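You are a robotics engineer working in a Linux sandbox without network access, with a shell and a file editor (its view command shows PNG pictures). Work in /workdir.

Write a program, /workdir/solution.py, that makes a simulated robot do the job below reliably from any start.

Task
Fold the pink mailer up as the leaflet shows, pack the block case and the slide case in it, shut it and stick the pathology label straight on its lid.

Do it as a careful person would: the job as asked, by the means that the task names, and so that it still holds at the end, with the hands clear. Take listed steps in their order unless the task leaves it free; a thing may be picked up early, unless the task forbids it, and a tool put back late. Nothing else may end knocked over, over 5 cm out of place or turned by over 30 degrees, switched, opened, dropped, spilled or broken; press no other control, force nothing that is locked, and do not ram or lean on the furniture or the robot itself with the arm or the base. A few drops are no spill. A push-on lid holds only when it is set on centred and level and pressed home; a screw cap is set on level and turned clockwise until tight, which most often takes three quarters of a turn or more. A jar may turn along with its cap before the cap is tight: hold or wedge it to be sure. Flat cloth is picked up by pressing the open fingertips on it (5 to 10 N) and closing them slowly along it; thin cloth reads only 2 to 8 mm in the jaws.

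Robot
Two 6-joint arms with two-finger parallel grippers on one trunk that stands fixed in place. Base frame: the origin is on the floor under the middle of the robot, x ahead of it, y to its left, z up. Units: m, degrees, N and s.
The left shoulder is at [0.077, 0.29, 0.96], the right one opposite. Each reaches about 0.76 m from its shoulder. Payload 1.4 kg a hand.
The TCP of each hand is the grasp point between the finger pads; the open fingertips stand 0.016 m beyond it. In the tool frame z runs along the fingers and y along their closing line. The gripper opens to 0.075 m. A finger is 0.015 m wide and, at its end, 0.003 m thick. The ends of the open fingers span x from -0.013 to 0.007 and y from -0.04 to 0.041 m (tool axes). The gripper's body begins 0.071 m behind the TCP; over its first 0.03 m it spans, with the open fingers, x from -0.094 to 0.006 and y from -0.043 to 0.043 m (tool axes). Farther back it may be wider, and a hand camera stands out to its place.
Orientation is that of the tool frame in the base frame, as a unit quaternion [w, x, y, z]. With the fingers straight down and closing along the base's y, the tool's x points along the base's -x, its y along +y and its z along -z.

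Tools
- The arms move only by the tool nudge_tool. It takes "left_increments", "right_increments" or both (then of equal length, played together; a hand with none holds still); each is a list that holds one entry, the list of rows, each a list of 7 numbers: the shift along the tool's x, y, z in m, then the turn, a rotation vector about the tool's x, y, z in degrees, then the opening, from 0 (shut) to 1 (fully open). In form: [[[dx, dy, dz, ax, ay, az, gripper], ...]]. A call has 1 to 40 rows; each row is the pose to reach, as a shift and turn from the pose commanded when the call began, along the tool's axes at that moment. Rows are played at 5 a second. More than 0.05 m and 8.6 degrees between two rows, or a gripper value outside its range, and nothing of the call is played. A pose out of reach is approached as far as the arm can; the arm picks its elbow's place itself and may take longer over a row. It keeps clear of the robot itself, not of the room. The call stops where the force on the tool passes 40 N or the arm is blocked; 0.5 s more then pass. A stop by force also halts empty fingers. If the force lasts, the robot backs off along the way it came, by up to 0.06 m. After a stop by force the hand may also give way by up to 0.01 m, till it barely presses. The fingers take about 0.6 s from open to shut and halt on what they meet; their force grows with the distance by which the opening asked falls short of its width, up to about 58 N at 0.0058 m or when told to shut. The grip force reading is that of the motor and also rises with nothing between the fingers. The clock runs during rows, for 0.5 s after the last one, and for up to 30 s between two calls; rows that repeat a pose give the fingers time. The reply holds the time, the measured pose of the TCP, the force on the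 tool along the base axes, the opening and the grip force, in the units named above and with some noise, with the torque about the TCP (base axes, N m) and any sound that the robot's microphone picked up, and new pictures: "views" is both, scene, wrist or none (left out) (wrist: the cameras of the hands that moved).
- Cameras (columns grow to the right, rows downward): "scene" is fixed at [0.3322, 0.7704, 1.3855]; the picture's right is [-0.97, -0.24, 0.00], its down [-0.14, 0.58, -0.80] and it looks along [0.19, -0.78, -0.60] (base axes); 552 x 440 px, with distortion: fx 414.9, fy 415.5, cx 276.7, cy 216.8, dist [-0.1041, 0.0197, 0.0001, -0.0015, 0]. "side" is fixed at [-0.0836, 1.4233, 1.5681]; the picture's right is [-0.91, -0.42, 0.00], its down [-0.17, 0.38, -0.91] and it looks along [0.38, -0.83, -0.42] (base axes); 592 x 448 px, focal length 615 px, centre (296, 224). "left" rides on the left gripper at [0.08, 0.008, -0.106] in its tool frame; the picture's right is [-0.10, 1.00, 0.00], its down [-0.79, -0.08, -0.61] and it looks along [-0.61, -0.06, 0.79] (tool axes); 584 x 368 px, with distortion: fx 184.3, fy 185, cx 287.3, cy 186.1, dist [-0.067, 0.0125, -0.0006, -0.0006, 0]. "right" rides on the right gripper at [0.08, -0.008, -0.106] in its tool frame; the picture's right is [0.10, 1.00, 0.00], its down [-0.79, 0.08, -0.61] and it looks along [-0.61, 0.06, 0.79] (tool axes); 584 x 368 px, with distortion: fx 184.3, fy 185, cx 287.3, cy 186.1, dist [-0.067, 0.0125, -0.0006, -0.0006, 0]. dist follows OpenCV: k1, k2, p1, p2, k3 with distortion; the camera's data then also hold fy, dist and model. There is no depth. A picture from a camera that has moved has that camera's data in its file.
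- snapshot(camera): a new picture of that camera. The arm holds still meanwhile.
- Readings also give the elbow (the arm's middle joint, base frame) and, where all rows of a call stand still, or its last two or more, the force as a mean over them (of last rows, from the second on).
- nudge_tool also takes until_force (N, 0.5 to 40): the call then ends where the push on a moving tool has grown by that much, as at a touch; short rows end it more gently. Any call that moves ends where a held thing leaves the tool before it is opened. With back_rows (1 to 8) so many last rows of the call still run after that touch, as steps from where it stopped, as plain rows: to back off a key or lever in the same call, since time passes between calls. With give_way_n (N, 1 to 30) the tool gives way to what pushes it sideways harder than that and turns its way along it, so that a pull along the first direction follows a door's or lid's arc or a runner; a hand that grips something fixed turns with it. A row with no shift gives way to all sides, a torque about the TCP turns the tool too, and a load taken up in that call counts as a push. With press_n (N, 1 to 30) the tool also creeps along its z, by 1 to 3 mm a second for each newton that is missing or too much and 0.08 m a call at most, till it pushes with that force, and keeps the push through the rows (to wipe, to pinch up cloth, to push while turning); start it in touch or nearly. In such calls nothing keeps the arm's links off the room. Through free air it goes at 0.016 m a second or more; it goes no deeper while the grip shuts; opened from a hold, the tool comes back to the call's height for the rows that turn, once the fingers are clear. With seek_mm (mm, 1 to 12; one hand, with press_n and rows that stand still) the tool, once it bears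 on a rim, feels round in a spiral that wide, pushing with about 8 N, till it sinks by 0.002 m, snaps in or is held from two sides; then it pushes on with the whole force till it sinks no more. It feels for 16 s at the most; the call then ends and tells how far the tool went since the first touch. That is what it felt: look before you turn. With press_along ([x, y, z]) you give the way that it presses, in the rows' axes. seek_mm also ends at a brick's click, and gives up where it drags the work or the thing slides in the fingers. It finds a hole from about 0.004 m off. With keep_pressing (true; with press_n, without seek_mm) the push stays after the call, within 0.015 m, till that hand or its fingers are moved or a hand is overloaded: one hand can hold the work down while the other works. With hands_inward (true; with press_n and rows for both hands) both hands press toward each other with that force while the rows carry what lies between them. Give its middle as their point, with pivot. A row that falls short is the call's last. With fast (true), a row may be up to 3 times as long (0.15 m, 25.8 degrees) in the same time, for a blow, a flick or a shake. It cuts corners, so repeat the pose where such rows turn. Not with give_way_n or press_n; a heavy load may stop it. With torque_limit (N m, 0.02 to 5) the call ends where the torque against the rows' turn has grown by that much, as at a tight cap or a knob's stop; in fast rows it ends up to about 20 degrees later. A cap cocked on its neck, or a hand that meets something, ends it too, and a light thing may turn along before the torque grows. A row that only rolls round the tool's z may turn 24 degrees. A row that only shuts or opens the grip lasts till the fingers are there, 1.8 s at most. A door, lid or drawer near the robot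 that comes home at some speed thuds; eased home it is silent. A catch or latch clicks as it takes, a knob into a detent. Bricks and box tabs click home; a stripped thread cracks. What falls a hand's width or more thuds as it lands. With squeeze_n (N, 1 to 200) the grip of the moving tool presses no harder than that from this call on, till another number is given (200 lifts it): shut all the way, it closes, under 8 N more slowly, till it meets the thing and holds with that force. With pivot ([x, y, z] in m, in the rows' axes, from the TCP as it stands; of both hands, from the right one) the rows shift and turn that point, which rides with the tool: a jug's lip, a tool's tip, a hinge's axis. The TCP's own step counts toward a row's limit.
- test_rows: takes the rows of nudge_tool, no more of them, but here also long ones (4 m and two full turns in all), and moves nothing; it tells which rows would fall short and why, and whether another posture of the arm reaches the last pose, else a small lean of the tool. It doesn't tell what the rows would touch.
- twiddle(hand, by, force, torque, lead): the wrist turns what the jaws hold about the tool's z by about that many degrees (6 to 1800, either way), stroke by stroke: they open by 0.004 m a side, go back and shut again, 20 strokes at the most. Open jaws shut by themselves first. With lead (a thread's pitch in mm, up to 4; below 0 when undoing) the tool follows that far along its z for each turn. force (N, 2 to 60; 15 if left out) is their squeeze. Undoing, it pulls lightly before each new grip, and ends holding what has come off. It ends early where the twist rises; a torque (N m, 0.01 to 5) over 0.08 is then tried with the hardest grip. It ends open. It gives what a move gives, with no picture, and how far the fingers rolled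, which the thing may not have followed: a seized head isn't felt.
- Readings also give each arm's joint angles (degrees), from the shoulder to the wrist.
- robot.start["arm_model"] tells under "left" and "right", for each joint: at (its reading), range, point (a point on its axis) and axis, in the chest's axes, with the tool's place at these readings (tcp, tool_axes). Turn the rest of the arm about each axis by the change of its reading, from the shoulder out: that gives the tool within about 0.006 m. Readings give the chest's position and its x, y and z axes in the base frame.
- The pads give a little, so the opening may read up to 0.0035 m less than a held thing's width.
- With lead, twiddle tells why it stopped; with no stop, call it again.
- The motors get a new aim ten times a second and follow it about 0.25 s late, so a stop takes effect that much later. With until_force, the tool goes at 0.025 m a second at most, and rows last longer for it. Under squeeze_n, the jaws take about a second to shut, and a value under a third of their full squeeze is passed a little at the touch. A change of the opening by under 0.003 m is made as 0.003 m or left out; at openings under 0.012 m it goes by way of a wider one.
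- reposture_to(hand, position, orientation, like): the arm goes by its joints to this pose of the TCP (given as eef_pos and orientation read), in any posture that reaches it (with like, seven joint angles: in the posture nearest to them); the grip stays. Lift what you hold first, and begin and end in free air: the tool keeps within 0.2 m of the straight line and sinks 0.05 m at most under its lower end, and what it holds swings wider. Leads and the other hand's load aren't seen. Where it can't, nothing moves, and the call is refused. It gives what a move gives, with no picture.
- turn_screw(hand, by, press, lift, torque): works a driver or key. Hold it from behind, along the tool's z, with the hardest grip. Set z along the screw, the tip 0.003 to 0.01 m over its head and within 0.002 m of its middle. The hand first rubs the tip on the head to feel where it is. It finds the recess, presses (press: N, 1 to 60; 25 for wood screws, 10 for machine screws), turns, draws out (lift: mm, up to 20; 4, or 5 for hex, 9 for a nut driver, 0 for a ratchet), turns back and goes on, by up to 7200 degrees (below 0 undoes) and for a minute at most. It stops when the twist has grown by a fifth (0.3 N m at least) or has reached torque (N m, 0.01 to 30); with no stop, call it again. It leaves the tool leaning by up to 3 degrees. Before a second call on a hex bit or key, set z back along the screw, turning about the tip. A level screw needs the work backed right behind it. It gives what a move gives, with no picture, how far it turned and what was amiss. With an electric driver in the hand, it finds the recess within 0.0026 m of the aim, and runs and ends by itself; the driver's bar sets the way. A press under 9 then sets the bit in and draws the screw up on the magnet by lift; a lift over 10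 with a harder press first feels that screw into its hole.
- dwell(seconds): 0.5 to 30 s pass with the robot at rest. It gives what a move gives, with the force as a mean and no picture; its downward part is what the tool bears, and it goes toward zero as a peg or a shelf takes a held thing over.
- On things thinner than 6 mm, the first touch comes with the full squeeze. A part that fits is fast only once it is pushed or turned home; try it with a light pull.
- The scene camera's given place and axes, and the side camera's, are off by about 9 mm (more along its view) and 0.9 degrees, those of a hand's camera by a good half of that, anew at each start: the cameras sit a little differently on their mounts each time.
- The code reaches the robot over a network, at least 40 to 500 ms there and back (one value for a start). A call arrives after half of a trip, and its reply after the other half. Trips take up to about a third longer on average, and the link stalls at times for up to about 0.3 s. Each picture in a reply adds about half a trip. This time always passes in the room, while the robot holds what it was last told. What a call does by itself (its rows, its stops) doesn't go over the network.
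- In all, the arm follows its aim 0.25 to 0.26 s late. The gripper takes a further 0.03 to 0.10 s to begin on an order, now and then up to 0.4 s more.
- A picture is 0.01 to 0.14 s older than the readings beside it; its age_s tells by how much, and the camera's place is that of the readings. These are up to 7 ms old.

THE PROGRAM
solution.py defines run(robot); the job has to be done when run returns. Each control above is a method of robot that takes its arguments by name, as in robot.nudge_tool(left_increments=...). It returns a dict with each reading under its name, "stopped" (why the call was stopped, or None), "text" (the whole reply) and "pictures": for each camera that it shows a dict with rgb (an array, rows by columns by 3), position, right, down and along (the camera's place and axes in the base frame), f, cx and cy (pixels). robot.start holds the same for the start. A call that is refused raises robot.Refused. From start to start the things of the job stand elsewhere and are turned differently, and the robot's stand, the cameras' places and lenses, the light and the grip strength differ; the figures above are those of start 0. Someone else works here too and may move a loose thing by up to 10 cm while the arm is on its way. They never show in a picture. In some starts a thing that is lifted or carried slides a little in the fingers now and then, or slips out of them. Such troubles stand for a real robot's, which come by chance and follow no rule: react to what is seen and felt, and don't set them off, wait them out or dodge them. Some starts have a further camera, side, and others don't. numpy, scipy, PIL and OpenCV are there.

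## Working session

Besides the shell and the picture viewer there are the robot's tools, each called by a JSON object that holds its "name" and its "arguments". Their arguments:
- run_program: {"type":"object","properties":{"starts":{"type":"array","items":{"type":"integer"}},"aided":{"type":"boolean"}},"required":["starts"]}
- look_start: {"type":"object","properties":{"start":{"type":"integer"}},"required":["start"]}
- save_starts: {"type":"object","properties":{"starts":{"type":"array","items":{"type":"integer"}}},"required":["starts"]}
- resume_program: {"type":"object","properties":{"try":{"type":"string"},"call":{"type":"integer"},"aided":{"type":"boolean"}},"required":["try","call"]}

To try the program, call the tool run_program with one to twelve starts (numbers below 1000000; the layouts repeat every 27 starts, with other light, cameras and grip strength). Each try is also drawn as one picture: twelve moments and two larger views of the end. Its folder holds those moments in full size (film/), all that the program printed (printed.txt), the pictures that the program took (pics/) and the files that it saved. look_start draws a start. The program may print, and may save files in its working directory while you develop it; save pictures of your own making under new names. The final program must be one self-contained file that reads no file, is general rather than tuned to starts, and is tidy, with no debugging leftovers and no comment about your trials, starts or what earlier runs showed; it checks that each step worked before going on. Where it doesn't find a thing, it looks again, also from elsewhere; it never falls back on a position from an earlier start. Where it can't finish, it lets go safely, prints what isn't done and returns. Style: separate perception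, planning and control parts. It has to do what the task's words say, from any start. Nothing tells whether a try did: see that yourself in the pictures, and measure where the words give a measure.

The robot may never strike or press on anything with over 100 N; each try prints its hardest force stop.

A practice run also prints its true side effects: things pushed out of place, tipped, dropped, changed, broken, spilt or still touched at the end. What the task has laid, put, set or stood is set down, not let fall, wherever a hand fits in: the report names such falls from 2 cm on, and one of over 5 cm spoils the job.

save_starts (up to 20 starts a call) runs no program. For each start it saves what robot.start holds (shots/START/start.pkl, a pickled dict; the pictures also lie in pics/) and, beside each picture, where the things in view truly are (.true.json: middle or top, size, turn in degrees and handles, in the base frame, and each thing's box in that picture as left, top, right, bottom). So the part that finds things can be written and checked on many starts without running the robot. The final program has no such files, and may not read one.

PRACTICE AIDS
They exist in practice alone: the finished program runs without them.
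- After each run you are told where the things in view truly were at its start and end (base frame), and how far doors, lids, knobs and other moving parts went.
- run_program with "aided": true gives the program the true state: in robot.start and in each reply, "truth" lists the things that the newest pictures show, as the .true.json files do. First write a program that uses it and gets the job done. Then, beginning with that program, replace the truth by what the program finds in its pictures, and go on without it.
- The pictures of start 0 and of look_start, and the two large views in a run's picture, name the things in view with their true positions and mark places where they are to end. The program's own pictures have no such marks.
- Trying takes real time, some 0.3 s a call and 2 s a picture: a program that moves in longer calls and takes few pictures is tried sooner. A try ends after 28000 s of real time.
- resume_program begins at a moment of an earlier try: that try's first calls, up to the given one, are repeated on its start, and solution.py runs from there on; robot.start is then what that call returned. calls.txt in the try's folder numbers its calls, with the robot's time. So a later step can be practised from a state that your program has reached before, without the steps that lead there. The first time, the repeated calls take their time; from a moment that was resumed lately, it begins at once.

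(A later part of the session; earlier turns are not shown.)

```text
truly, at the end (base frame, m): pink mailer middle [0.423, 0.044, 0.741], turned -90.0 degrees; block case middle [0.429, 0.013, 0.753], turned -178.0 degrees; pink mailer inside top [0.427, 0.044, 0.743], turned -90.0 degrees; slide case middle [0.428, 0.071, 0.752], turned 2.0 degrees; pathology label middle [0.424, 0.02, 0.804], turned -91.0 degrees; pink mailer left wall top middle [0.423, 0.124, 0.805], turned to 80.7 degrees (shut 90.0, open 0.0); pink mailer left front ear middle [0.394, 0.124, 0.772], turned to 89.5 degrees (shut 90.0, open 0.0); pink mailer left outer wall middle [0.423, 0.128, 0.773], turned to 89.6 degrees (shut 90.0, open 0.0); pink mailer left inner wall middle [0.423, 0.12, 0.775], turned to 98.6 degrees (shut 90.0, open 0.0); pink mailer left lid wing middle [0.424, 0.112, 0.78], turned to 101.1 degrees (shut 90.0, open 0.0); pink mailer left back ear middle [0.451, 0.124, 0.771], turned to 89.5 degrees (shut 90.0, open 0.0); pink mailer right wall top middle [0.422, -0.036, 0.805], turned to 80.7 degrees (shut 90.0, open 0.0); pink mailer lid middle [0.423, 0.044, 0.802], turned to 91.5 degrees (shut 90.0, open 0.0); pink mailer front wall middle [0.371, 0.044, 0.773], turned to 89.2 degrees (shut 90.0, open 0.0); pink mailer tuck flap middle [0.374, 0.044, 0.772], turned to 88.1 degrees (shut 90.0, open 0.0); pink mailer right front ear middle [0.393, -0.036, 0.772], turned to 89.5 degrees (shut 90.0, open 0.0)
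truly, parts that move: pink mailer front wall turns from 90 (shut) to 0 (open) degrees: 0 at the start, 0 to 145.3 on the way, 89.2 at the end; pink mailer left front ear turns from 90 (shut) to 0 (open) degrees: -0 at the start, -24.8 to 158.7 on the way, 89.5 at the end; pink mailer left outer wall turns from 90 (shut) to 0 (open) degrees: -0 at the start, -0 to 90.4 on the way, 89.6 at the end; pink mailer right front ear turns from 90 (shut) to 0 (open) degrees: -0 at the start, -24.5 to 159.6 on the way, 89.5 at the end; pink mailer left wall top turns from 90 (shut) to 0 (open) degrees: -0 at the start, -0 to 98.1 on the way, 80.7 at the end; pink mailer back wall turns from 90 (shut) to 0 (open) degrees: -0 at the start, -0 to 91.2 on the way, 91.2 at the end; pink mailer right outer wall turns from 90 (shut) to 0 (open) degrees: -0 at the start, -0.6 to 90.6 on the way, 89.6 at the end; pink mailer left inner wall turns from 90 (shut) to 0 (open) degrees: -0 at the start, -0 to 110.5 on the way, 98.6 at the end

start 175: the program ran to its end; ended at 708 s after 326 calls; force stops 1, the hardest at 40 N; side effects: none; picture: runs/093_start175/film.png
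truly, at the start (base frame, m): pink mailer middle [0.445, 0.091, 0.741], turned -153.0 degrees; block case middle [0.542, -0.276, 0.758], turned -93.0 degrees; pink mailer inside top [0.447, 0.088, 0.743], turned -153.0 degrees; slide case middle [0.47, -0.272, 0.757], turned -93.0 degrees; pathology label middle [0.643, -0.282, 0.823], turned -93.0 degrees; pink mailer right inner wall middle [0.281, 0.007, 0.741], turned to -0.0 degrees (shut 90.0, open 0.0); pink mailer right wall top middle [0.311, 0.023, 0.741], turned to -0.0 degrees (shut 90.0, open 0.0); pink mailer right front ear middle [0.316, 0.117, 0.741], turned to -0.0 degrees (shut 90.0, open 0.0); pink mailer right outer wall middle [0.342, 0.039, 0.741], turned to -0.0 degrees (shut 90.0, open 0.0); pink mailer right back ear middle [0.391, -0.028, 0.741], turned to 0.0 degrees (shut 90.0, open 0.0); pink mailer front wall middle [0.407, 0.165, 0.741], turned to 0.0 degrees (shut 90.0, open 0.0); pink mailer right lid wing middle [0.435, -0.098, 0.741], turned to 0.0 degrees (shut 90.0, open 0.0); pink mailer back wall middle [0.483, 0.017, 0.741], turned to -0.0 degrees (shut 90.0, open 0.0); pink mailer tuck flap middle [0.555, -0.124, 0.741], turned to -0.0 degrees (shut 90.0, open 0.0); pink mailer left front ear middle [0.499, 0.211, 0.741], turned to -0.0 degrees (shut 90.0, open 0.0); pink mailer lid middle [0.52, -0.055, 0.741], turned to -0.0 degrees (shut 90.0, open 0.0)
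truly, at the end (base frame, m): pink mailer middle [0.407, 0.055, 0.741], turned -92.0 degrees; block case middle [0.542, -0.276, 0.758], turned -93.0 degrees; pink mailer inside top [0.411, 0.054, 0.743], turned -92.0 degrees; slide case middle [0.47, -0.272, 0.757], turned -93.0 degrees; pathology label middle [0.643, -0.282, 0.823], turned -93.0 degrees; pink mailer left inner wall middle [0.413, 0.238, 0.742], turned to 0.0 degrees (shut 90.0, open 0.0); pink mailer left wall top middle [0.412, 0.204, 0.742], turned to -0.1 degrees (shut 90.0, open 0.0); pink mailer left lid wing middle [0.479, 0.147, 0.853], turned to 0.2 degrees (shut 90.0, open 0.0); pink mailer left front ear middle [0.38, 0.134, 0.772], turned to 92.4 degrees (shut 90.0, open 0.0); pink mailer left outer wall middle [0.411, 0.169, 0.742], turned to 0.3 degrees (shut 90.0, open 0.0); pink mailer left back ear middle [0.444, 0.137, 0.775], turned to 79.0 degrees (shut 90.0, open 0.0); pink mailer front wall middle [0.355, 0.056, 0.773], turned to 89.4 degrees (shut 90.0, open 0.0); pink mailer tuck flap middle [0.488, 0.052, 0.93], turned to 0.0 degrees (shut 90.0, open 0.0); pink mailer lid middle [0.476, 0.052, 0.853], turned to -0.2 degrees (shut 90.0, open 0.0); dispatch board middle [0.592, -0.279, 0.744], turned -93.0 degrees; pink mailer right lid wing middle [0.472, -0.043, 0.853], turned to 0.2 degrees (shut 90.0, open 0.0)
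truly, parts that move: pink mailer right inner wall turns from 90 (shut) to 0 (open) degrees: -0 at the start, -0 to 111.2 on the way, 104.2 at the end; pink mailer right wall top turns from 90 (shut) to 0 (open) degrees: -0 at the start, -0 to 85.8 on the way, 75 at the end; pink mailer right front ear turns from 90 (shut) to 0 (open) degrees: -0 at the start, -27.4 to 163.1 on the way, 89.5 at the end; pink mailer right outer wall turns from 90 (shut) to 0 (open) degrees: -0 at the start, -0.1 to 90.6 on the way, 89.7 at the end; pink mailer right back ear turns from 90 (shut) to 0 (open) degrees: 0 at the start, 0 to 168.6 on the way, 89.9 at the end; pink mailer front wall turns from 90 (shut) to 0 (open) degrees: 0 at the start, 0 to 146.3 on the way, 89.4 at the end; pink mailer right lid wing turns from 90 (shut) to 0 (open) degrees: 0 at the start, 0 to 0.2 on the way, 0.2 at the end; pink mailer back wall turns from 90 (shut) to 0 (open) degrees: -0 at the start, -0 to 82.6 on the way, 81 at the end
Stopped: making the back and right walls did not work. Not done: making the back and right walls, making the left wall, packing the block case, packing the slide case, folding the tuck flap, folding the right wing, folding the left wing, shutting the lid, peeling the label off, laying the label on the lid, pressing the label down.

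start 176: the program ran to its end; ended at 1081 s after 504 calls; force stops 0; side effects: none; picture: runs/093_start176/film.png
truly, at the start (base frame, m): pink mailer middle [0.414, 0.156, 0.741], turned -43.0 degrees; block case middle [0.542, -0.242, 0.758], turned -85.0 degrees; pink mailer inside top [0.416, 0.159, 0.743], turned -43.0 degrees; slide case middle [0.47, -0.248, 0.757], turned -85.0 degrees; pathology label middle [0.642, -0.232, 0.823], turned -85.0 degrees; pink mailer left front ear middle [0.283, 0.166, 0.741], turned to -0.0 degrees (shut 90.0, open 0.0); pink mailer front wall middle [0.358, 0.095, 0.741], turned to 0.0 degrees (shut 90.0, open 0.0); pink mailer left outer wall middle [0.329, 0.234, 0.741], turned to -0.0 degrees (shut 90.0, open 0.0); pink mailer right front ear middle [0.434, 0.027, 0.741], turned to -0.0 degrees (shut 90.0, open 0.0); pink mailer left wall top middle [0.304, 0.258, 0.741], turned to -0.0 degrees (shut 90.0, open 0.0); pink mailer left inner wall middle [0.279, 0.281, 0.741], turned to -0.0 degrees (shut 90.0, open 0.0); pink mailer right outer wall middle [0.498, 0.078, 0.741], turned to -0.0 degrees (shut 90.0, open 0.0); pink mailer left back ear middle [0.394, 0.286, 0.741], turned to 0.0 degrees (shut 90.0, open 0.0); pink mailer back wall middle [0.47, 0.217, 0.741], turned to -0.0 degrees (shut 90.0, open 0.0); pink mailer right wall top middle [0.524, 0.054, 0.741], turned to -0.0 degrees (shut 90.0, open 0.0); pink mailer right inner wall middle [0.549, 0.031, 0.741], turned to -0.0 degrees (shut 90.0, open 0.0)
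truly, at the end (base frame, m): pink mailer middle [0.423, 0.024, 0.741], turned -92.0 degrees; block case middle [0.432, -0.004, 0.753], turned 179.0 degrees; pink mailer inside top [0.427, 0.024, 0.743], turned -92.0 degrees; slide case middle [0.431, 0.051, 0.752], turned 179.0 degrees; pathology label middle [0.425, 0.004, 0.804], turned -93.0 degrees; pink mailer left wall top middle [0.426, 0.104, 0.805], turned to 82.7 degrees (shut 90.0, open 0.0); pink mailer left front ear middle [0.397, 0.105, 0.772], turned to 89.5 degrees (shut 90.0, open 0.0); pink mailer left outer wall middle [0.426, 0.107, 0.773], turned to 89.6 degrees (shut 90.0, open 0.0); pink mailer left inner wall middle [0.426, 0.1, 0.775], turned to 96.6 degrees (shut 90.0, open 0.0); pink mailer left lid wing middle [0.427, 0.092, 0.78], turned to 100.5 degrees (shut 90.0, open 0.0); pink mailer left back ear middle [0.454, 0.103, 0.771], turned to 89.5 degrees (shut 90.0, open 0.0); pink mailer right wall top middle [0.42, -0.056, 0.805], turned to 80.9 degrees (shut 90.0, open 0.0); pink mailer right front ear middle [0.391, -0.055, 0.772], turned to 89.5 degrees (shut 90.0, open 0.0); pink mailer front wall middle [0.371, 0.026, 0.773], turned to 89.2 degrees (shut 90.0, open 0.0); pink mailer tuck flap middle [0.374, 0.026, 0.772], turned to 88.1 degrees (shut 90.0, open 0.0); pink mailer lid middle [0.423, 0.024, 0.802], turned to 91.5 degrees (shut 90.0, open 0.0)
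truly, parts that move: pink mailer left front ear turns from 90 (shut) to 0 (open) degrees: -0 at the start, -27.9 to 157.5 on the way, 89.5 at the end; pink mailer front wall turns from 90 (shut) to 0 (open) degrees: 0 at the start, 0 to 146.5 on the way, 89.2 at the end; pink mailer left outer wall turns from 90 (shut) to 0 (open) degrees: -0 at the start, -0 to 90.4 on the way, 89.6 at the end; pink mailer right front ear turns from 90 (shut) to 0 (open) degrees: -0 at the start, -27.9 to 161.8 on the way, 89.5 at the end; pink mailer left wall top turns from 90 (shut) to 0 (open) degrees: -0 at the start, -0 to 98.5 on the way, 82.7 at the end; pink mailer left inner wall turns from 90 (shut) to 0 (open) degrees: -0 at the start, -0 to 98.7 on the way, 96.6 at the end; pink mailer right outer wall turns from 90 (shut) to 0 (open) degrees: -0 at the start, -0 to 90.6 on the way, 89.6 at the end; pink mailer left back ear turns from 90 (shut) to 0 (open) degrees: 0 at the start, 0 to 172 on the way, 89.5 at the end

start 177: the program ran to its end; ended at 1027 s after 464 calls; force stops 0; side effects: none; picture: runs/093_start177/film.png
truly, at the start (base frame, m): pink mailer middle [0.445, 0.106, 0.741], turned -87.0 degrees; block case middle [0.567, -0.24, 0.758], turned -94.0 degrees; pink mailer inside top [0.449, 0.107, 0.743], turned -87.0 degrees; slide case middle [0.495, -0.234, 0.757], turned -94.0 degrees; pathology label middle [0.667, -0.248, 0.823], turned -94.0 degrees; pink mailer front wall middle [0.363, 0.102, 0.741], turned to 0.0 degrees (shut 90.0, open 0.0); pink mailer right front ear middle [0.37, 0.0, 0.741], turned to -0.0 degrees (shut 90.0, open 0.0); pink mailer left front ear middle [0.358, 0.204, 0.741], turned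 to -0.0 degrees (shut 90.0, open 0.0); pink mailer right outer wall middle [0.452, -0.009, 0.741], turned to -0.0 degrees (shut 90.0, open 0.0); pink mailer right wall top middle [0.454, -0.043, 0.741], turned to -0.0 degrees (shut 90.0, open 0.0); pink mailer right inner wall middle [0.455, -0.077, 0.741], turned to -0.0 degrees (shut 90.0, open 0.0); pink mailer left outer wall middle [0.439, 0.221, 0.741], turned to -0.0 degrees (shut 90.0, open 0.0); pink mailer left wall top middle [0.437, 0.256, 0.741], turned to -0.0 degrees (shut 90.0, open 0.0); pink mailer back wall middle [0.528, 0.111, 0.741], turned to -0.0 degrees (shut 90.0, open 0.0); pink mailer right back ear middle [0.532, 0.008, 0.741], turned to 0.0 degrees (shut 90.0, open 0.0); pink mailer left inner wall middle [0.435, 0.29, 0.741], turned to -0.0 degrees (shut 90.0, open 0.0)
truly, at the end (base frame, m): pink mailer middle [0.436, 0.045, 0.741], turned -88.0 degrees; block case middle [0.446, 0.018, 0.753], turned -175.0 degrees; pink mailer inside top [0.44, 0.045, 0.743], turned -88.0 degrees; slide case middle [0.44, 0.073, 0.752], turned -176.0 degrees; pathology label middle [0.438, 0.023, 0.804], turned -87.0 degrees; pink mailer left wall top middle [0.432, 0.125, 0.805], turned to 82.8 degrees (shut 90.0, open 0.0); pink mailer left front ear middle [0.403, 0.124, 0.772], turned to 89.5 degrees (shut 90.0, open 0.0); pink mailer left outer wall middle [0.432, 0.128, 0.773], turned to 89.6 degrees (shut 90.0, open 0.0); pink mailer left inner wall middle [0.432, 0.121, 0.775], turned to 96.5 degrees (shut 90.0, open 0.0); pink mailer left lid wing middle [0.434, 0.112, 0.78], turned to 100.9 degrees (shut 90.0, open 0.0); pink mailer left back ear middle [0.46, 0.126, 0.771], turned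 to 89.5 degrees (shut 90.0, open 0.0); pink mailer right wall top middle [0.439, -0.035, 0.805], turned to 81.9 degrees (shut 90.0, open 0.0); pink mailer front wall middle [0.384, 0.043, 0.773], turned to 89.2 degrees (shut 90.0, open 0.0); pink mailer lid middle [0.436, 0.045, 0.802], turned to 91.5 degrees (shut 90.0, open 0.0); pink mailer tuck flap middle [0.387, 0.043, 0.772], turned to 88.1 degrees (shut 90.0, open 0.0); pink mailer right front ear middle [0.41, -0.037, 0.772], turned to 89.5 degrees (shut 90.0, open 0.0)
truly, parts that move: pink mailer front wall turns from 90 (shut) to 0 (open) degrees: 0 at the start, 0 to 145.6 on the way, 89.2 at the end; pink mailer right front ear turns from 90 (shut) to 0 (open) degrees: -0 at the start, -25.3 to 161.7 on the way, 89.5 at the end; pink mailer left front ear turns from 90 (shut) to 0 (open) degrees: -0 at the start, -25.8 to 159.1 on the way, 89.5 at the end; pink mailer right outer wall turns from 90 (shut) to 0 (open) degrees: -0 at the start, -0 to 90.6 on the way, 89.6 at the end; pink mailer right wall top turns from 90 (shut) to 0 (open) degrees: -0 at the start, -0 to 98.6 on the way, 81.9 at the end; pink mailer right inner wall turns from 90 (shut) to 0 (open) degrees: -0 at the start, -0 to 109.5 on the way, 97.4 at the end; pink mailer left outer wall turns from 90 (shut) to 0 (open) degrees: -0 at the start, -0 to 90.4 on the way, 89.6 at the end; pink mailer left wall top turns from 90 (shut) to 0 (open) degrees: -0 at the start, -0 to 98.9 on the way, 82.8 at the end

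start 178: the program ran to its end; ended at 1166 s after 464 calls; force stops 0; side effects: none; picture: runs/093_start178/film.png
truly, at the start (base frame, m): pink mailer middle [0.475, 0.225, 0.741], turned -80.0 degrees; block case middle [0.612, -0.126, 0.758], turned -99.0 degrees; pink mailer inside top [0.479, 0.225, 0.743], turned -80.0 degrees; slide case middle [0.541, -0.115, 0.757], turned -99.0 degrees; pathology label middle [0.712, -0.142, 0.823], turned -99.0 degrees; pink mailer front wall middle [0.394, 0.21, 0.741], turned to 0.0 degrees (shut 90.0, open 0.0); pink mailer left front ear middle [0.377, 0.312, 0.741], turned to -0.0 degrees (shut 90.0, open 0.0); pink mailer right front ear middle [0.412, 0.11, 0.741], turned to -0.0 degrees (shut 90.0, open 0.0); pink mailer left outer wall middle [0.455, 0.338, 0.741], turned to -0.0 degrees (shut 90.0, open 0.0); pink mailer right outer wall middle [0.495, 0.111, 0.741], turned to -0.0 degrees (shut 90.0, open 0.0); pink mailer left wall top middle [0.45, 0.372, 0.741], turned to -0.0 degrees (shut 90.0, open 0.0); pink mailer right wall top middle [0.501, 0.077, 0.741], turned to -0.0 degrees (shut 90.0, open 0.0); pink mailer left inner wall middle [0.444, 0.406, 0.741], turned to -0.0 degrees (shut 90.0, open 0.0); pink mailer back wall middle [0.557, 0.239, 0.741], turned to -0.0 degrees (shut 90.0, open 0.0); pink mailer left back ear middle [0.538, 0.34, 0.741], turned to 0.0 degrees (shut 90.0, open 0.0); pink mailer right inner wall middle [0.507, 0.044, 0.741], turned to -0.0 degrees (shut 90.0, open 0.0)
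truly, at the end (base frame, m): pink mailer middle [0.434, 0.043, 0.741], turned -91.0 degrees; block case middle [0.443, 0.013, 0.753], turned -177.0 degrees; pink mailer inside top [0.438, 0.043, 0.743], turned -91.0 degrees; slide case middle [0.439, 0.07, 0.752], turned -179.0 degrees; pathology label middle [0.434, 0.019, 0.804], turned -91.0 degrees; pink mailer left wall top middle [0.435, 0.123, 0.805], turned to 81.9 degrees (shut 90.0, open 0.0); pink mailer left front ear middle [0.406, 0.123, 0.772], turned to 89.5 degrees (shut 90.0, open 0.0); pink mailer left outer wall middle [0.436, 0.126, 0.773], turned to 89.6 degrees (shut 90.0, open 0.0); pink mailer left inner wall middle [0.435, 0.119, 0.775], turned to 97.4 degrees (shut 90.0, open 0.0); pink mailer left lid wing middle [0.437, 0.11, 0.78], turned to 101.2 degrees (shut 90.0, open 0.0); pink mailer left back ear middle [0.464, 0.122, 0.771], turned to 89.5 degrees (shut 90.0, open 0.0); pink mailer front wall middle [0.382, 0.044, 0.773], turned to 89.2 degrees (shut 90.0, open 0.0); pink mailer right wall top middle [0.433, -0.037, 0.805], turned to 81.6 degrees (shut 90.0, open 0.0); pink mailer tuck flap middle [0.385, 0.044, 0.772], turned to 88.1 degrees (shut 90.0, open 0.0); pink mailer lid middle [0.434, 0.043, 0.802], turned to 91.5 degrees (shut 90.0, open 0.0); pink mailer right front ear middle [0.403, -0.037, 0.772], turned to 89.5 degrees (shut 90.0, open 0.0)
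truly, parts that move: pink mailer front wall turns from 90 (shut) to 0 (open) degrees: 0 at the start, 0 to 145.4 on the way, 89.2 at the end; pink mailer left front ear turns from 90 (shut) to 0 (open) degrees: -0 at the start, -25 to 158.4 on the way, 89.5 at the end; pink mailer right front ear turns from 90 (shut) to 0 (open) degrees: -0 at the start, -24.7 to 161.6 on the way, 89.5 at the end; pink mailer left outer wall turns from 90 (shut) to 0 (open) degrees: -0 at the start, -0 to 90.4 on the way, 89.6 at the end; pink mailer right outer wall turns from 90 (shut) to 0 (open) degrees: -0 at the start, -0 to 90.6 on the way, 89.6 at the end; pink mailer left wall top turns from 90 (shut) to 0 (open) degrees: -0 at the start, -0 to 98.1 on the way, 81.9 at the end; pink mailer right wall top turns from 90 (shut) to 0 (open) degrees: -0 at the start, -0 to 95.9 on the way, 81.6 at the end; pink mailer left inner wall turns from 90 (shut) to 0 (open) degrees: -0 at the start, -0 to 108.9 on the way, 97.4 at the end

start 179: the program ran to its end; ended at 1224 s after 495 calls; force stops 0; side effects: none; picture: runs/093_start179/film.png
truly, at the start (base frame, m): pink mailer middle [0.415, -0.028, 0.741], turned 53.0 degrees; block case middle [0.54, -0.28, 0.758], turned -88.0 degrees; pink mailer inside top [0.412, -0.026, 0.743], turned 53.0 degrees; slide case middle [0.468, -0.281, 0.757], turned -88.0 degrees; pathology label middle [0.641, -0.277, 0.823], turned -88.0 degrees; pink mailer lid middle [0.284, 0.072, 0.741], turned to -0.0 degrees (shut 90.0, open 0.0); pink mailer left lid wing middle [0.227, -0.004, 0.741], turned to 0.0 degrees (shut 90.0, open 0.0); pink mailer left inner wall middle [0.303, -0.174, 0.741], turned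 to -0.0 degrees (shut 90.0, open 0.0); pink mailer back wall middle [0.349, 0.022, 0.741], turned to -0.0 degrees (shut 90.0, open 0.0); pink mailer tuck flap middle [0.223, 0.119, 0.741], turned to -0.0 degrees (shut 90.0, open 0.0); pink mailer left back ear middle [0.288, -0.06, 0.741], turned to 0.0 degrees (shut 90.0, open 0.0); pink mailer left wall top middle [0.324, -0.147, 0.741], turned to -0.0 degrees (shut 90.0, open 0.0); pink mailer right lid wing middle [0.342, 0.147, 0.741], turned to 0.0 degrees (shut 90.0, open 0.0); pink mailer left outer wall middle [0.345, -0.12, 0.741], turned to -0.0 degrees (shut 90.0, open 0.0); pink mailer left front ear middle [0.417, -0.159, 0.741], turned to -0.0 degrees (shut 90.0, open 0.0); pink mailer right back ear middle [0.412, 0.103, 0.741], turned to 0.0 degrees (shut 90.0, open 0.0)
truly, at the end (base frame, m): pink mailer middle [0.439, 0.057, 0.741], turned -89.0 degrees; block case middle [0.447, 0.029, 0.753], turned -179.0 degrees; pink mailer inside top [0.443, 0.057, 0.743], turned -89.0 degrees; slide case middle [0.445, 0.087, 0.752], turned -177.0 degrees; pathology label middle [0.441, 0.034, 0.804], turned -90.0 degrees; pink mailer left wall top middle [0.438, 0.137, 0.805], turned to 80.5 degrees (shut 90.0, open 0.0); pink mailer left front ear middle [0.409, 0.137, 0.772], turned to 89.5 degrees (shut 90.0, open 0.0); pink mailer left outer wall middle [0.438, 0.141, 0.773], turned to 89.6 degrees (shut 90.0, open 0.0); pink mailer left inner wall middle [0.438, 0.133, 0.775], turned to 98.7 degrees (shut 90.0, open 0.0); pink mailer left lid wing middle [0.44, 0.125, 0.78], turned to 101.2 degrees (shut 90.0, open 0.0); pink mailer left back ear middle [0.466, 0.138, 0.771], turned to 89.5 degrees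 (shut 90.0, open 0.0); pink mailer front wall middle [0.388, 0.056, 0.773], turned to 89.2 degrees (shut 90.0, open 0.0); pink mailer tuck flap middle [0.391, 0.056, 0.772], turned to 88.1 degrees (shut 90.0, open 0.0); dispatch board middle [0.59, -0.278, 0.744], turned -88.0 degrees; pink mailer lid middle [0.44, 0.057, 0.802], turned to 91.5 degrees (shut 90.0, open 0.0); pink mailer right wall top middle [0.441, -0.023, 0.805], turned to 80.8 degrees (shut 90.0, open 0.0)
truly, parts that move: pink mailer lid turns from 90 (shut) to 0 (open) degrees: -0 at the start, -7.9 to 91.5 on the way, 91.5 at the end; pink mailer left lid wing turns from 90 (shut) to 0 (open) degrees: 0 at the start, 0 to 172 on the way, 101.2 at the end; pink mailer left inner wall turns from 90 (shut) to 0 (open) degrees: -0 at the start, -0 to 111.1 on the way, 98.7 at the end; pink mailer back wall turns from 90 (shut) to 0 (open) degrees: -0 at the start, -0.3 to 91.2 on the way, 91.2 at the end; pink mailer tuck flap turns from 90 (shut) to 0 (open) degrees: -0 at the start, -0 to 115.2 on the way, 88.1 at the end; pink mailer left back ear turns from 90 (shut) to 0 (open) degrees: 0 at the start, 0 to 167.9 on the way, 89.5 at the end; pink mailer left wall top turns from 90 (shut) to 0 (open) degrees: -0 at the start, -0 to 98.2 on the way, 80.5 at the end; pink mailer right lid wing turns from 90 (shut) to 0 (open) degrees: 0 at the start, 0 to 172 on the way, 101.1 at the end

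start 180: the program ran to its end; ended at 995 s after 451 calls; force stops 0; side effects: none; picture: runs/093_start180/film.png
truly, at the start (base frame, m): pink mailer middle [0.447, 0.179, 0.741], turned -105.0 degrees; block case middle [0.562, -0.149, 0.758], turned -87.0 degrees; pink mailer inside top [0.451, 0.178, 0.743], turned -105.0 degrees; slide case middle [0.49, -0.153, 0.757], turned -87.0 degrees; pathology label middle [0.662, -0.143, 0.823], turned -87.0 degrees; pink mailer right front ear middle [0.342, 0.101, 0.741], turned to -0.0 degrees (shut 90.0, open 0.0); pink mailer front wall middle [0.368, 0.2, 0.741], turned to 0.0 degrees (shut 90.0, open 0.0); pink mailer right outer wall middle [0.418, 0.068, 0.741], turned to -0.0 degrees (shut 90.0, open 0.0); pink mailer right wall top middle [0.409, 0.034, 0.741], turned to -0.0 degrees (shut 90.0, open 0.0); pink mailer right inner wall middle [0.4, 0.001, 0.741], turned to -0.0 degrees (shut 90.0, open 0.0); pink mailer left front ear middle [0.395, 0.299, 0.741], turned to -0.0 degrees (shut 90.0, open 0.0); pink mailer right back ear middle [0.5, 0.059, 0.741], turned to 0.0 degrees (shut 90.0, open 0.0); pink mailer back wall middle [0.528, 0.158, 0.741], turned to -0.0 degrees (shut 90.0, open 0.0); pink mailer left outer wall middle [0.477, 0.29, 0.741], turned to -0.0 degrees (shut 90.0, open 0.0); pink mailer left wall top middle [0.486, 0.324, 0.741], turned to -0.0 degrees (shut 90.0, open 0.0); pink mailer left back ear middle [0.553, 0.257, 0.741], turned to 0.0 degrees (shut 90.0, open 0.0)
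truly, at the end (base frame, m): pink mailer middle [0.42, 0.044, 0.741], turned -88.0 degrees; block case middle [0.43, 0.014, 0.753], turned -175.0 degrees; pink mailer inside top [0.424, 0.044, 0.743], turned -88.0 degrees; slide case middle [0.425, 0.07, 0.752], turned -173.0 degrees; pathology label middle [0.42, 0.026, 0.804], turned -87.0 degrees; pink mailer left wall top middle [0.417, 0.124, 0.805], turned to 82.0 degrees (shut 90.0, open 0.0); pink mailer left front ear middle [0.387, 0.123, 0.772], turned to 89.5 degrees (shut 90.0, open 0.0); pink mailer left outer wall middle [0.416, 0.127, 0.773], turned to 89.6 degrees (shut 90.0, open 0.0); pink mailer left inner wall middle [0.417, 0.12, 0.775], turned to 97.2 degrees (shut 90.0, open 0.0); pink mailer left lid wing middle [0.419, 0.112, 0.779], turned to 99.0 degrees (shut 90.0, open 0.0); pink mailer left back ear middle [0.445, 0.125, 0.771], turned to 89.5 degrees (shut 90.0, open 0.0); pink mailer lid middle [0.42, 0.044, 0.802], turned to 91.5 degrees (shut 90.0, open 0.0); pink mailer front wall middle [0.368, 0.042, 0.773], turned to 89.2 degrees (shut 90.0, open 0.0); pink mailer tuck flap middle [0.371, 0.042, 0.772], turned to 88.1 degrees (shut 90.0, open 0.0); pink mailer right wall top middle [0.423, -0.036, 0.805], turned to 84.3 degrees (shut 90.0, open 0.0); pink mailer right front ear middle [0.394, -0.037, 0.772], turned to 89.4 degrees (shut 90.0, open 0.0)
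truly, parts that move: pink mailer right front ear turns from 90 (shut) to 0 (open) degrees: -0 at the start, -27.9 to 161.5 on the way, 89.4 at the end; pink mailer front wall turns from 90 (shut) to 0 (open) degrees: 0 at the start, 0 to 147.1 on the way, 89.2 at the end; pink mailer right outer wall turns from 90 (shut) to 0 (open) degrees: -0 at the start, -0 to 90.5 on the way, 89.6 at the end; pink mailer right wall top turns from 90 (shut) to 0 (open) degrees: -0 at the start, -0 to 98.2 on the way, 84.3 at the end; pink mailer right inner wall turns from 90 (shut) to 0 (open) degrees: -0 at the start, -0 to 109.6 on the way, 95 at the end; pink mailer left front ear turns from 90 (shut) to 0 (open) degrees: -0 at the start, -28.8 to 158.2 on the way, 89.5 at the end; pink mailer right back ear turns from 90 (shut) to 0 (open) degrees: 0 at the start, 0 to 162.8 on the way, 89.5 at the end; pink mailer back wall turns from 90 (shut) to 0 (open) degrees: -0 at the start, -0 to 91.2 on the way, 91.2 at the end

start 181: the program ran to its end; ended at 1105 s after 467 calls; force stops 0; side effects: none; picture: runs/093_start181/film.png
truly, at the start (base frame, m): pink mailer middle [0.388, 0.221, 0.741], turned -87.0 degrees; block case middle [0.466, -0.186, 0.758], turned -86.0 degrees; pink mailer inside top [0.392, 0.221, 0.743], turned -87.0 degrees; slide case middle [0.394, -0.191, 0.757], turned -86.0 degrees; pathology label middle [0.566, -0.179, 0.823], turned -86.0 degrees; pink mailer right front ear middle [0.312, 0.114, 0.741], turned to -0.0 degrees (shut 90.0, open 0.0); pink mailer front wall middle [0.305, 0.217, 0.741], turned to 0.0 degrees (shut 90.0, open 0.0); pink mailer right outer wall middle [0.394, 0.106, 0.741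], turned to -0.0 degrees (shut 90.0, open 0.0); pink mailer right wall top middle [0.396, 0.071, 0.741], turned to -0.0 degrees (shut 90.0, open 0.0); pink mailer right inner wall middle [0.397, 0.037, 0.741], turned to -0.0 degrees (shut 90.0, open 0.0); pink mailer left front ear middle [0.301, 0.319, 0.741], turned to -0.0 degrees (shut 90.0, open 0.0); pink mailer right back ear middle [0.475, 0.122, 0.741], turned to 0.0 degrees (shut 90.0, open 0.0); pink mailer back wall middle [0.471, 0.225, 0.741], turned to -0.0 degrees (shut 90.0, open 0.0); dispatch board middle [0.516, -0.182, 0.744], turned -86.0 degrees; pink mailer left outer wall middle [0.382, 0.336, 0.741], turned to -0.0 degrees (shut 90.0, open 0.0); pink mailer left wall top middle [0.381, 0.37, 0.741], turned to -0.0 degrees (shut 90.0, open 0.0)
truly, at the end (base frame, m): pink mailer middle [0.422, 0.024, 0.741], turned -93.0 degrees; block case middle [0.424, -0.004, 0.753], turned -180.0 degrees; pink mailer inside top [0.426, 0.024, 0.743], turned -93.0 degrees; slide case middle [0.429, 0.052, 0.752], turned 179.0 degrees; pathology label middle [0.418, 0.0, 0.804], turned -93.0 degrees; pink mailer left wall top middle [0.426, 0.104, 0.805], turned to 82.0 degrees (shut 90.0, open 0.0); pink mailer left front ear middle [0.396, 0.105, 0.772], turned to 89.5 degrees (shut 90.0, open 0.0); pink mailer left outer wall middle [0.426, 0.107, 0.773], turned to 89.6 degrees (shut 90.0, open 0.0); pink mailer left inner wall middle [0.426, 0.1, 0.775], turned to 97.3 degrees (shut 90.0, open 0.0); pink mailer left lid wing middle [0.427, 0.091, 0.78], turned to 100.6 degrees (shut 90.0, open 0.0); pink mailer left back ear middle [0.454, 0.102, 0.771], turned to 89.5 degrees (shut 90.0, open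 0.0); dispatch board middle [0.516, -0.182, 0.744], turned -86.0 degrees; pink mailer right wall top middle [0.418, -0.056, 0.805], turned to 85.0 degrees (shut 90.0, open 0.0); pink mailer front wall middle [0.37, 0.026, 0.773], turned to 89.2 degrees (shut 90.0, open 0.0); pink mailer lid middle [0.422, 0.024, 0.802], turned to 91.5 degrees (shut 90.0, open 0.0); pink mailer tuck flap middle [0.373, 0.026, 0.772], turned to 88.1 degrees (shut 90.0, open 0.0)
truly, parts that move: pink mailer right front ear turns from 90 (shut) to 0 (open) degrees: -0 at the start, -23.6 to 158.2 on the way, 89.4 at the end; pink mailer front wall turns from 90 (shut) to 0 (open) degrees: 0 at the start, 0 to 145 on the way, 89.2 at the end; pink mailer right outer wall turns from 90 (shut) to 0 (open) degrees: -0 at the start, -0 to 90.6 on the way, 89.6 at the end; pink mailer right wall top turns from 90 (shut) to 0 (open) degrees: -0 at the start, -0.1 to 97.9 on the way, 85 at the end; pink mailer right inner wall turns from 90 (shut) to 0 (open) degrees: -0 at the start, -0 to 110.5 on the way, 94.3 at the end; pink mailer left front ear turns from 90 (shut) to 0 (open) degrees: -0 at the start, -25.1 to 157.9 on the way, 89.5 at the end; pink mailer right back ear turns from 90 (shut) to 0 (open) degrees: 0 at the start, 0 to 166 on the way, 89.5 at the end; pink mailer back wall turns from 90 (shut) to 0 (open) degrees: -0 at the start, -0 to 91.2 on the way, 91.2 at the end

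start 182: the program ran to its end; ended at 1099 s after 464 calls; force stops 0; side effects: none; picture: runs/093_start182/film.png
truly, at the start (base frame, m): pink mailer middle [0.389, 0.033, 0.741], turned -87.0 degrees; block case middle [0.563, -0.236, 0.758], turned -87.0 degrees; pink mailer inside top [0.393, 0.034, 0.743], turned -87.0 degrees; slide case middle [0.491, -0.24, 0.757], turned -87.0 degrees; pathology label middle [0.664, -0.231, 0.823], turned -87.0 degrees; pink mailer front wall middle [0.306, 0.029, 0.741], turned to 0.0 degrees (shut 90.0, open 0.0); pink mailer left front ear middle [0.303, 0.132, 0.741], turned to -0.0 degrees (shut 90.0, open 0.0); pink mailer right front ear middle [0.312, -0.073, 0.741], turned to -0.0 degrees (shut 90.0, open 0.0); pink mailer left outer wall middle [0.384, 0.148, 0.741], turned to -0.0 degrees (shut 90.0, open 0.0); pink mailer right inner wall middle [0.398, -0.15, 0.741], turned to -0.0 degrees (shut 90.0, open 0.0); pink mailer right outer wall middle [0.395, -0.081, 0.741], turned to -0.0 degrees (shut 90.0, open 0.0); pink mailer right wall top middle [0.396, -0.116, 0.741], turned to -0.0 degrees (shut 90.0, open 0.0); pink mailer left wall top middle [0.382, 0.183, 0.741], turned to -0.0 degrees (shut 90.0, open 0.0); pink mailer back wall middle [0.472, 0.037, 0.741], turned to -0.0 degrees (shut 90.0, open 0.0); pink mailer left inner wall middle [0.38, 0.217, 0.741], turned to -0.0 degrees (shut 90.0, open 0.0); pink mailer left back ear middle [0.466, 0.14, 0.741], turned to 0.0 degrees (shut 90.0, open 0.0)
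truly, at the end (base frame, m): pink mailer middle [0.43, 0.037, 0.741], turned -91.0 degrees; block case middle [0.432, 0.01, 0.753], turned -180.0 degrees; pink mailer inside top [0.434, 0.037, 0.743], turned -91.0 degrees; slide case middle [0.435, 0.067, 0.752], turned -179.0 degrees; pathology label middle [0.43, 0.013, 0.805], turned -91.0 degrees; pink mailer left wall top middle [0.431, 0.117, 0.805], turned to 80.6 degrees (shut 90.0, open 0.0); pink mailer left front ear middle [0.401, 0.117, 0.772], turned to 89.5 degrees (shut 90.0, open 0.0); pink mailer left outer wall middle [0.431, 0.12, 0.773], turned to 89.6 degrees (shut 90.0, open 0.0); pink mailer left inner wall middle [0.43, 0.113, 0.775], turned to 98.7 degrees (shut 90.0, open 0.0); pink mailer left lid wing middle [0.432, 0.105, 0.78], turned to 100.9 degrees (shut 90.0, open 0.0); pink mailer left back ear middle [0.459, 0.117, 0.771], turned to 89.5 degrees (shut 90.0, open 0.0); pink mailer right wall top middle [0.429, -0.043, 0.805], turned to 82.5 degrees (shut 90.0, open 0.0); pink mailer front wall middle [0.378, 0.038, 0.773], turned to 89.2 degrees (shut 90.0, open 0.0); pink mailer tuck flap middle [0.381, 0.037, 0.772], turned to 88.1 degrees (shut 90.0, open 0.0); pink mailer lid middle [0.43, 0.037, 0.802], turned to 91.5 degrees (shut 90.0, open 0.0); pink mailer right front ear middle [0.4, -0.043, 0.772], turned to 89.5 degrees (shut 90.0, open 0.0)
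truly, parts that move: pink mailer front wall turns from 90 (shut) to 0 (open) degrees: 0 at the start, 0 to 146.1 on the way, 89.2 at the end; pink mailer left front ear turns from 90 (shut) to 0 (open) degrees: -0 at the start, -27.9 to 158.1 on the way, 89.5 at the end; pink mailer right front ear turns from 90 (shut) to 0 (open) degrees: -0 at the start, -26.9 to 158.3 on the way, 89.5 at the end; pink mailer left outer wall turns from 90 (shut) to 0 (open) degrees: -0 at the start, -0 to 90.4 on the way, 89.6 at the end; pink mailer right inner wall turns from 90 (shut) to 0 (open) degrees: -0 at the start, -0 to 99.4 on the way, 96.8 at the end; pink mailer right outer wall turns from 90 (shut) to 0 (open) degrees: -0 at the start, -0 to 90.5 on the way, 89.6 at the end; pink mailer right wall top turns from 90 (shut) to 0 (open) degrees: -0 at the start, -0 to 98.9 on the way, 82.5 at the end; pink mailer left wall top turns from 90 (shut) to 0 (open) degrees: -0 at the start, -0.1 to 98.7 on the way, 80.6 at the end

start 183: the program ran to its end; ended at 1028 s after 433 calls; force stops 0; side effects: none; picture: runs/093_start183/film.png
truly, at the start (base frame, m): pink mailer middle [0.395, 0.099, 0.741], turned -76.0 degrees; block case middle [0.528, -0.238, 0.758], turned -86.0 degrees; pink mailer inside top [0.399, 0.1, 0.743], turned -76.0 degrees; slide case middle [0.456, -0.243, 0.757], turned -86.0 degrees; pathology label middle [0.628, -0.232, 0.823], turned -86.0 degrees; pink mailer front wall middle [0.315, 0.078, 0.741], turned to 0.0 degrees (shut 90.0, open 0.0); pink mailer right front ear middle [0.341, -0.021, 0.741], turned to -0.0 degrees (shut 90.0, open 0.0); pink mailer left front ear middle [0.29, 0.178, 0.741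], turned to -0.0 degrees (shut 90.0, open 0.0); pink mailer right outer wall middle [0.423, -0.013, 0.741], turned to -0.0 degrees (shut 90.0, open 0.0); pink mailer left outer wall middle [0.366, 0.21, 0.741], turned to -0.0 degrees (shut 90.0, open 0.0); pink mailer right inner wall middle [0.44, -0.079, 0.741], turned to -0.0 degrees (shut 90.0, open 0.0); pink mailer right wall top middle [0.432, -0.047, 0.741], turned to -0.0 degrees (shut 90.0, open 0.0); pink mailer left wall top middle [0.357, 0.244, 0.741], turned to -0.0 degrees (shut 90.0, open 0.0); pink mailer back wall middle [0.475, 0.119, 0.741], turned to -0.0 degrees (shut 90.0, open 0.0); pink mailer left inner wall middle [0.349, 0.277, 0.741], turned to -0.0 degrees (shut 90.0, open 0.0); pink mailer right back ear middle [0.499, 0.02, 0.741], turned to 0.0 degrees (shut 90.0, open 0.0)
truly, at the end (base frame, m): pink mailer middle [0.424, 0.04, 0.741], turned -90.0 degrees; block case middle [0.43, 0.011, 0.753], turned -179.0 degrees; pink mailer inside top [0.428, 0.04, 0.743], turned -90.0 degrees; slide case middle [0.429, 0.065, 0.752], turned -178.0 degrees; pathology label middle [0.426, 0.021, 0.804], turned -90.0 degrees; pink mailer left wall top middle [0.424, 0.12, 0.805], turned to 82.1 degrees (shut 90.0, open 0.0); pink mailer left front ear middle [0.395, 0.12, 0.772], turned to 89.5 degrees (shut 90.0, open 0.0); pink mailer left outer wall middle [0.424, 0.123, 0.773], turned to 89.6 degrees (shut 90.0, open 0.0); pink mailer left inner wall middle [0.424, 0.116, 0.775], turned to 97.2 degrees (shut 90.0, open 0.0); pink mailer left lid wing middle [0.426, 0.107, 0.78], turned to 100.6 degrees (shut 90.0, open 0.0); pink mailer left back ear middle [0.452, 0.12, 0.771], turned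 to 89.5 degrees (shut 90.0, open 0.0); dispatch board middle [0.577, -0.235, 0.744], turned -86.0 degrees; pink mailer right wall top middle [0.424, -0.041, 0.805], turned to 80.4 degrees (shut 90.0, open 0.0); pink mailer front wall middle [0.372, 0.039, 0.773], turned to 89.2 degrees (shut 90.0, open 0.0); pink mailer lid middle [0.425, 0.04, 0.802], turned to 91.5 degrees (shut 90.0, open 0.0); pink mailer tuck flap middle [0.375, 0.04, 0.772], turned to 88.1 degrees (shut 90.0, open 0.0)
truly, parts that move: pink mailer front wall turns from 90 (shut) to 0 (open) degrees: 0 at the start, 0 to 146.6 on the way, 89.2 at the end; pink mailer right front ear turns from 90 (shut) to 0 (open) degrees: -0 at the start, -27.9 to 159.7 on the way, 89.5 at the end; pink mailer left front ear turns from 90 (shut) to 0 (open) degrees: -0 at the start, -27.9 to 158.1 on the way, 89.5 at the end; pink mailer right outer wall turns from 90 (shut) to 0 (open) degrees: -0 at the start, -0 to 90.5 on the way, 89.6 at the end; pink mailer left outer wall turns from 90 (shut) to 0 (open) degrees: -0 at the start, -0.1 to 90.4 on the way, 89.6 at the end; pink mailer right inner wall turns from 90 (shut) to 0 (open) degrees: -0 at the start, -0 to 109 on the way, 98.9 at the end; pink mailer right wall top turns from 90 (shut) to 0 (open) degrees: -0 at the start, -0 to 98.9 on the way, 80.4 at the end; pink mailer left wall top turns from 90 (shut) to 0 (open) degrees: -0 at the start, -0 to 98.1 on the way, 82.1 at the end
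```

```bash
cd /workdir; cat dev/replay.py | head -60; cat dev/rt.py | head -30; ls runs/093_start173 runs/093_start173/film
```

```text
exec(open('/workdir/dev/lib.py').read())
def replay(run,s):
    job=Job(_R(pickle.load(open(f'/workdir/shots/{s}/start.pkl','rb'))))
    def data(n):
        f=glob.glob(f'/workdir/runs/{run}_start{s}/pics/{n:03d}_*.png')[0]; d=json.load(open(f[:-3]+'json')); d['rgb']=cv2.imread(f)[...,::-1].copy(); return f.split('_')[-1][:-4],d
    def pic(n):
        h,d=data(n); job.arms[h].joints=solve(h,camera_pose(d)@inverse(job.eyes[h].given)); return Picture(job.eyes[h],d,job.arms)
    return job,pic
exec(open('/workdir/dev/lib.py').read())
def job_from(path):
    d=pickle.load(open('/workdir/runs/'+path+'.pkl','rb')); job=Job(_R(pickle.load(open('/workdir/shots/0/start.pkl','rb'))))
    job.mailer=Mailer(*d['mailer']); job.table=Table.__new__(Table); job.table.__dict__=d['table']; job.things=d['things']; job.done=d['done']; job.planner.obstacles=d['obstacles']
    for h in HANDS: job.arms[h].__dict__.update(d['arms'][h])
    return job
runs/093_start173:
calls.txt
film
film.png
pics
printed.txt
solution.py

runs/093_start173/film:
00_0s.png
01_20s.png
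02_60s.png
03_81s.png
04_101s.png
05_137s.png
06_163s.png
07_205s.png
08_243s.png
09_287s.png
10_358s.png
11_403s.png
```

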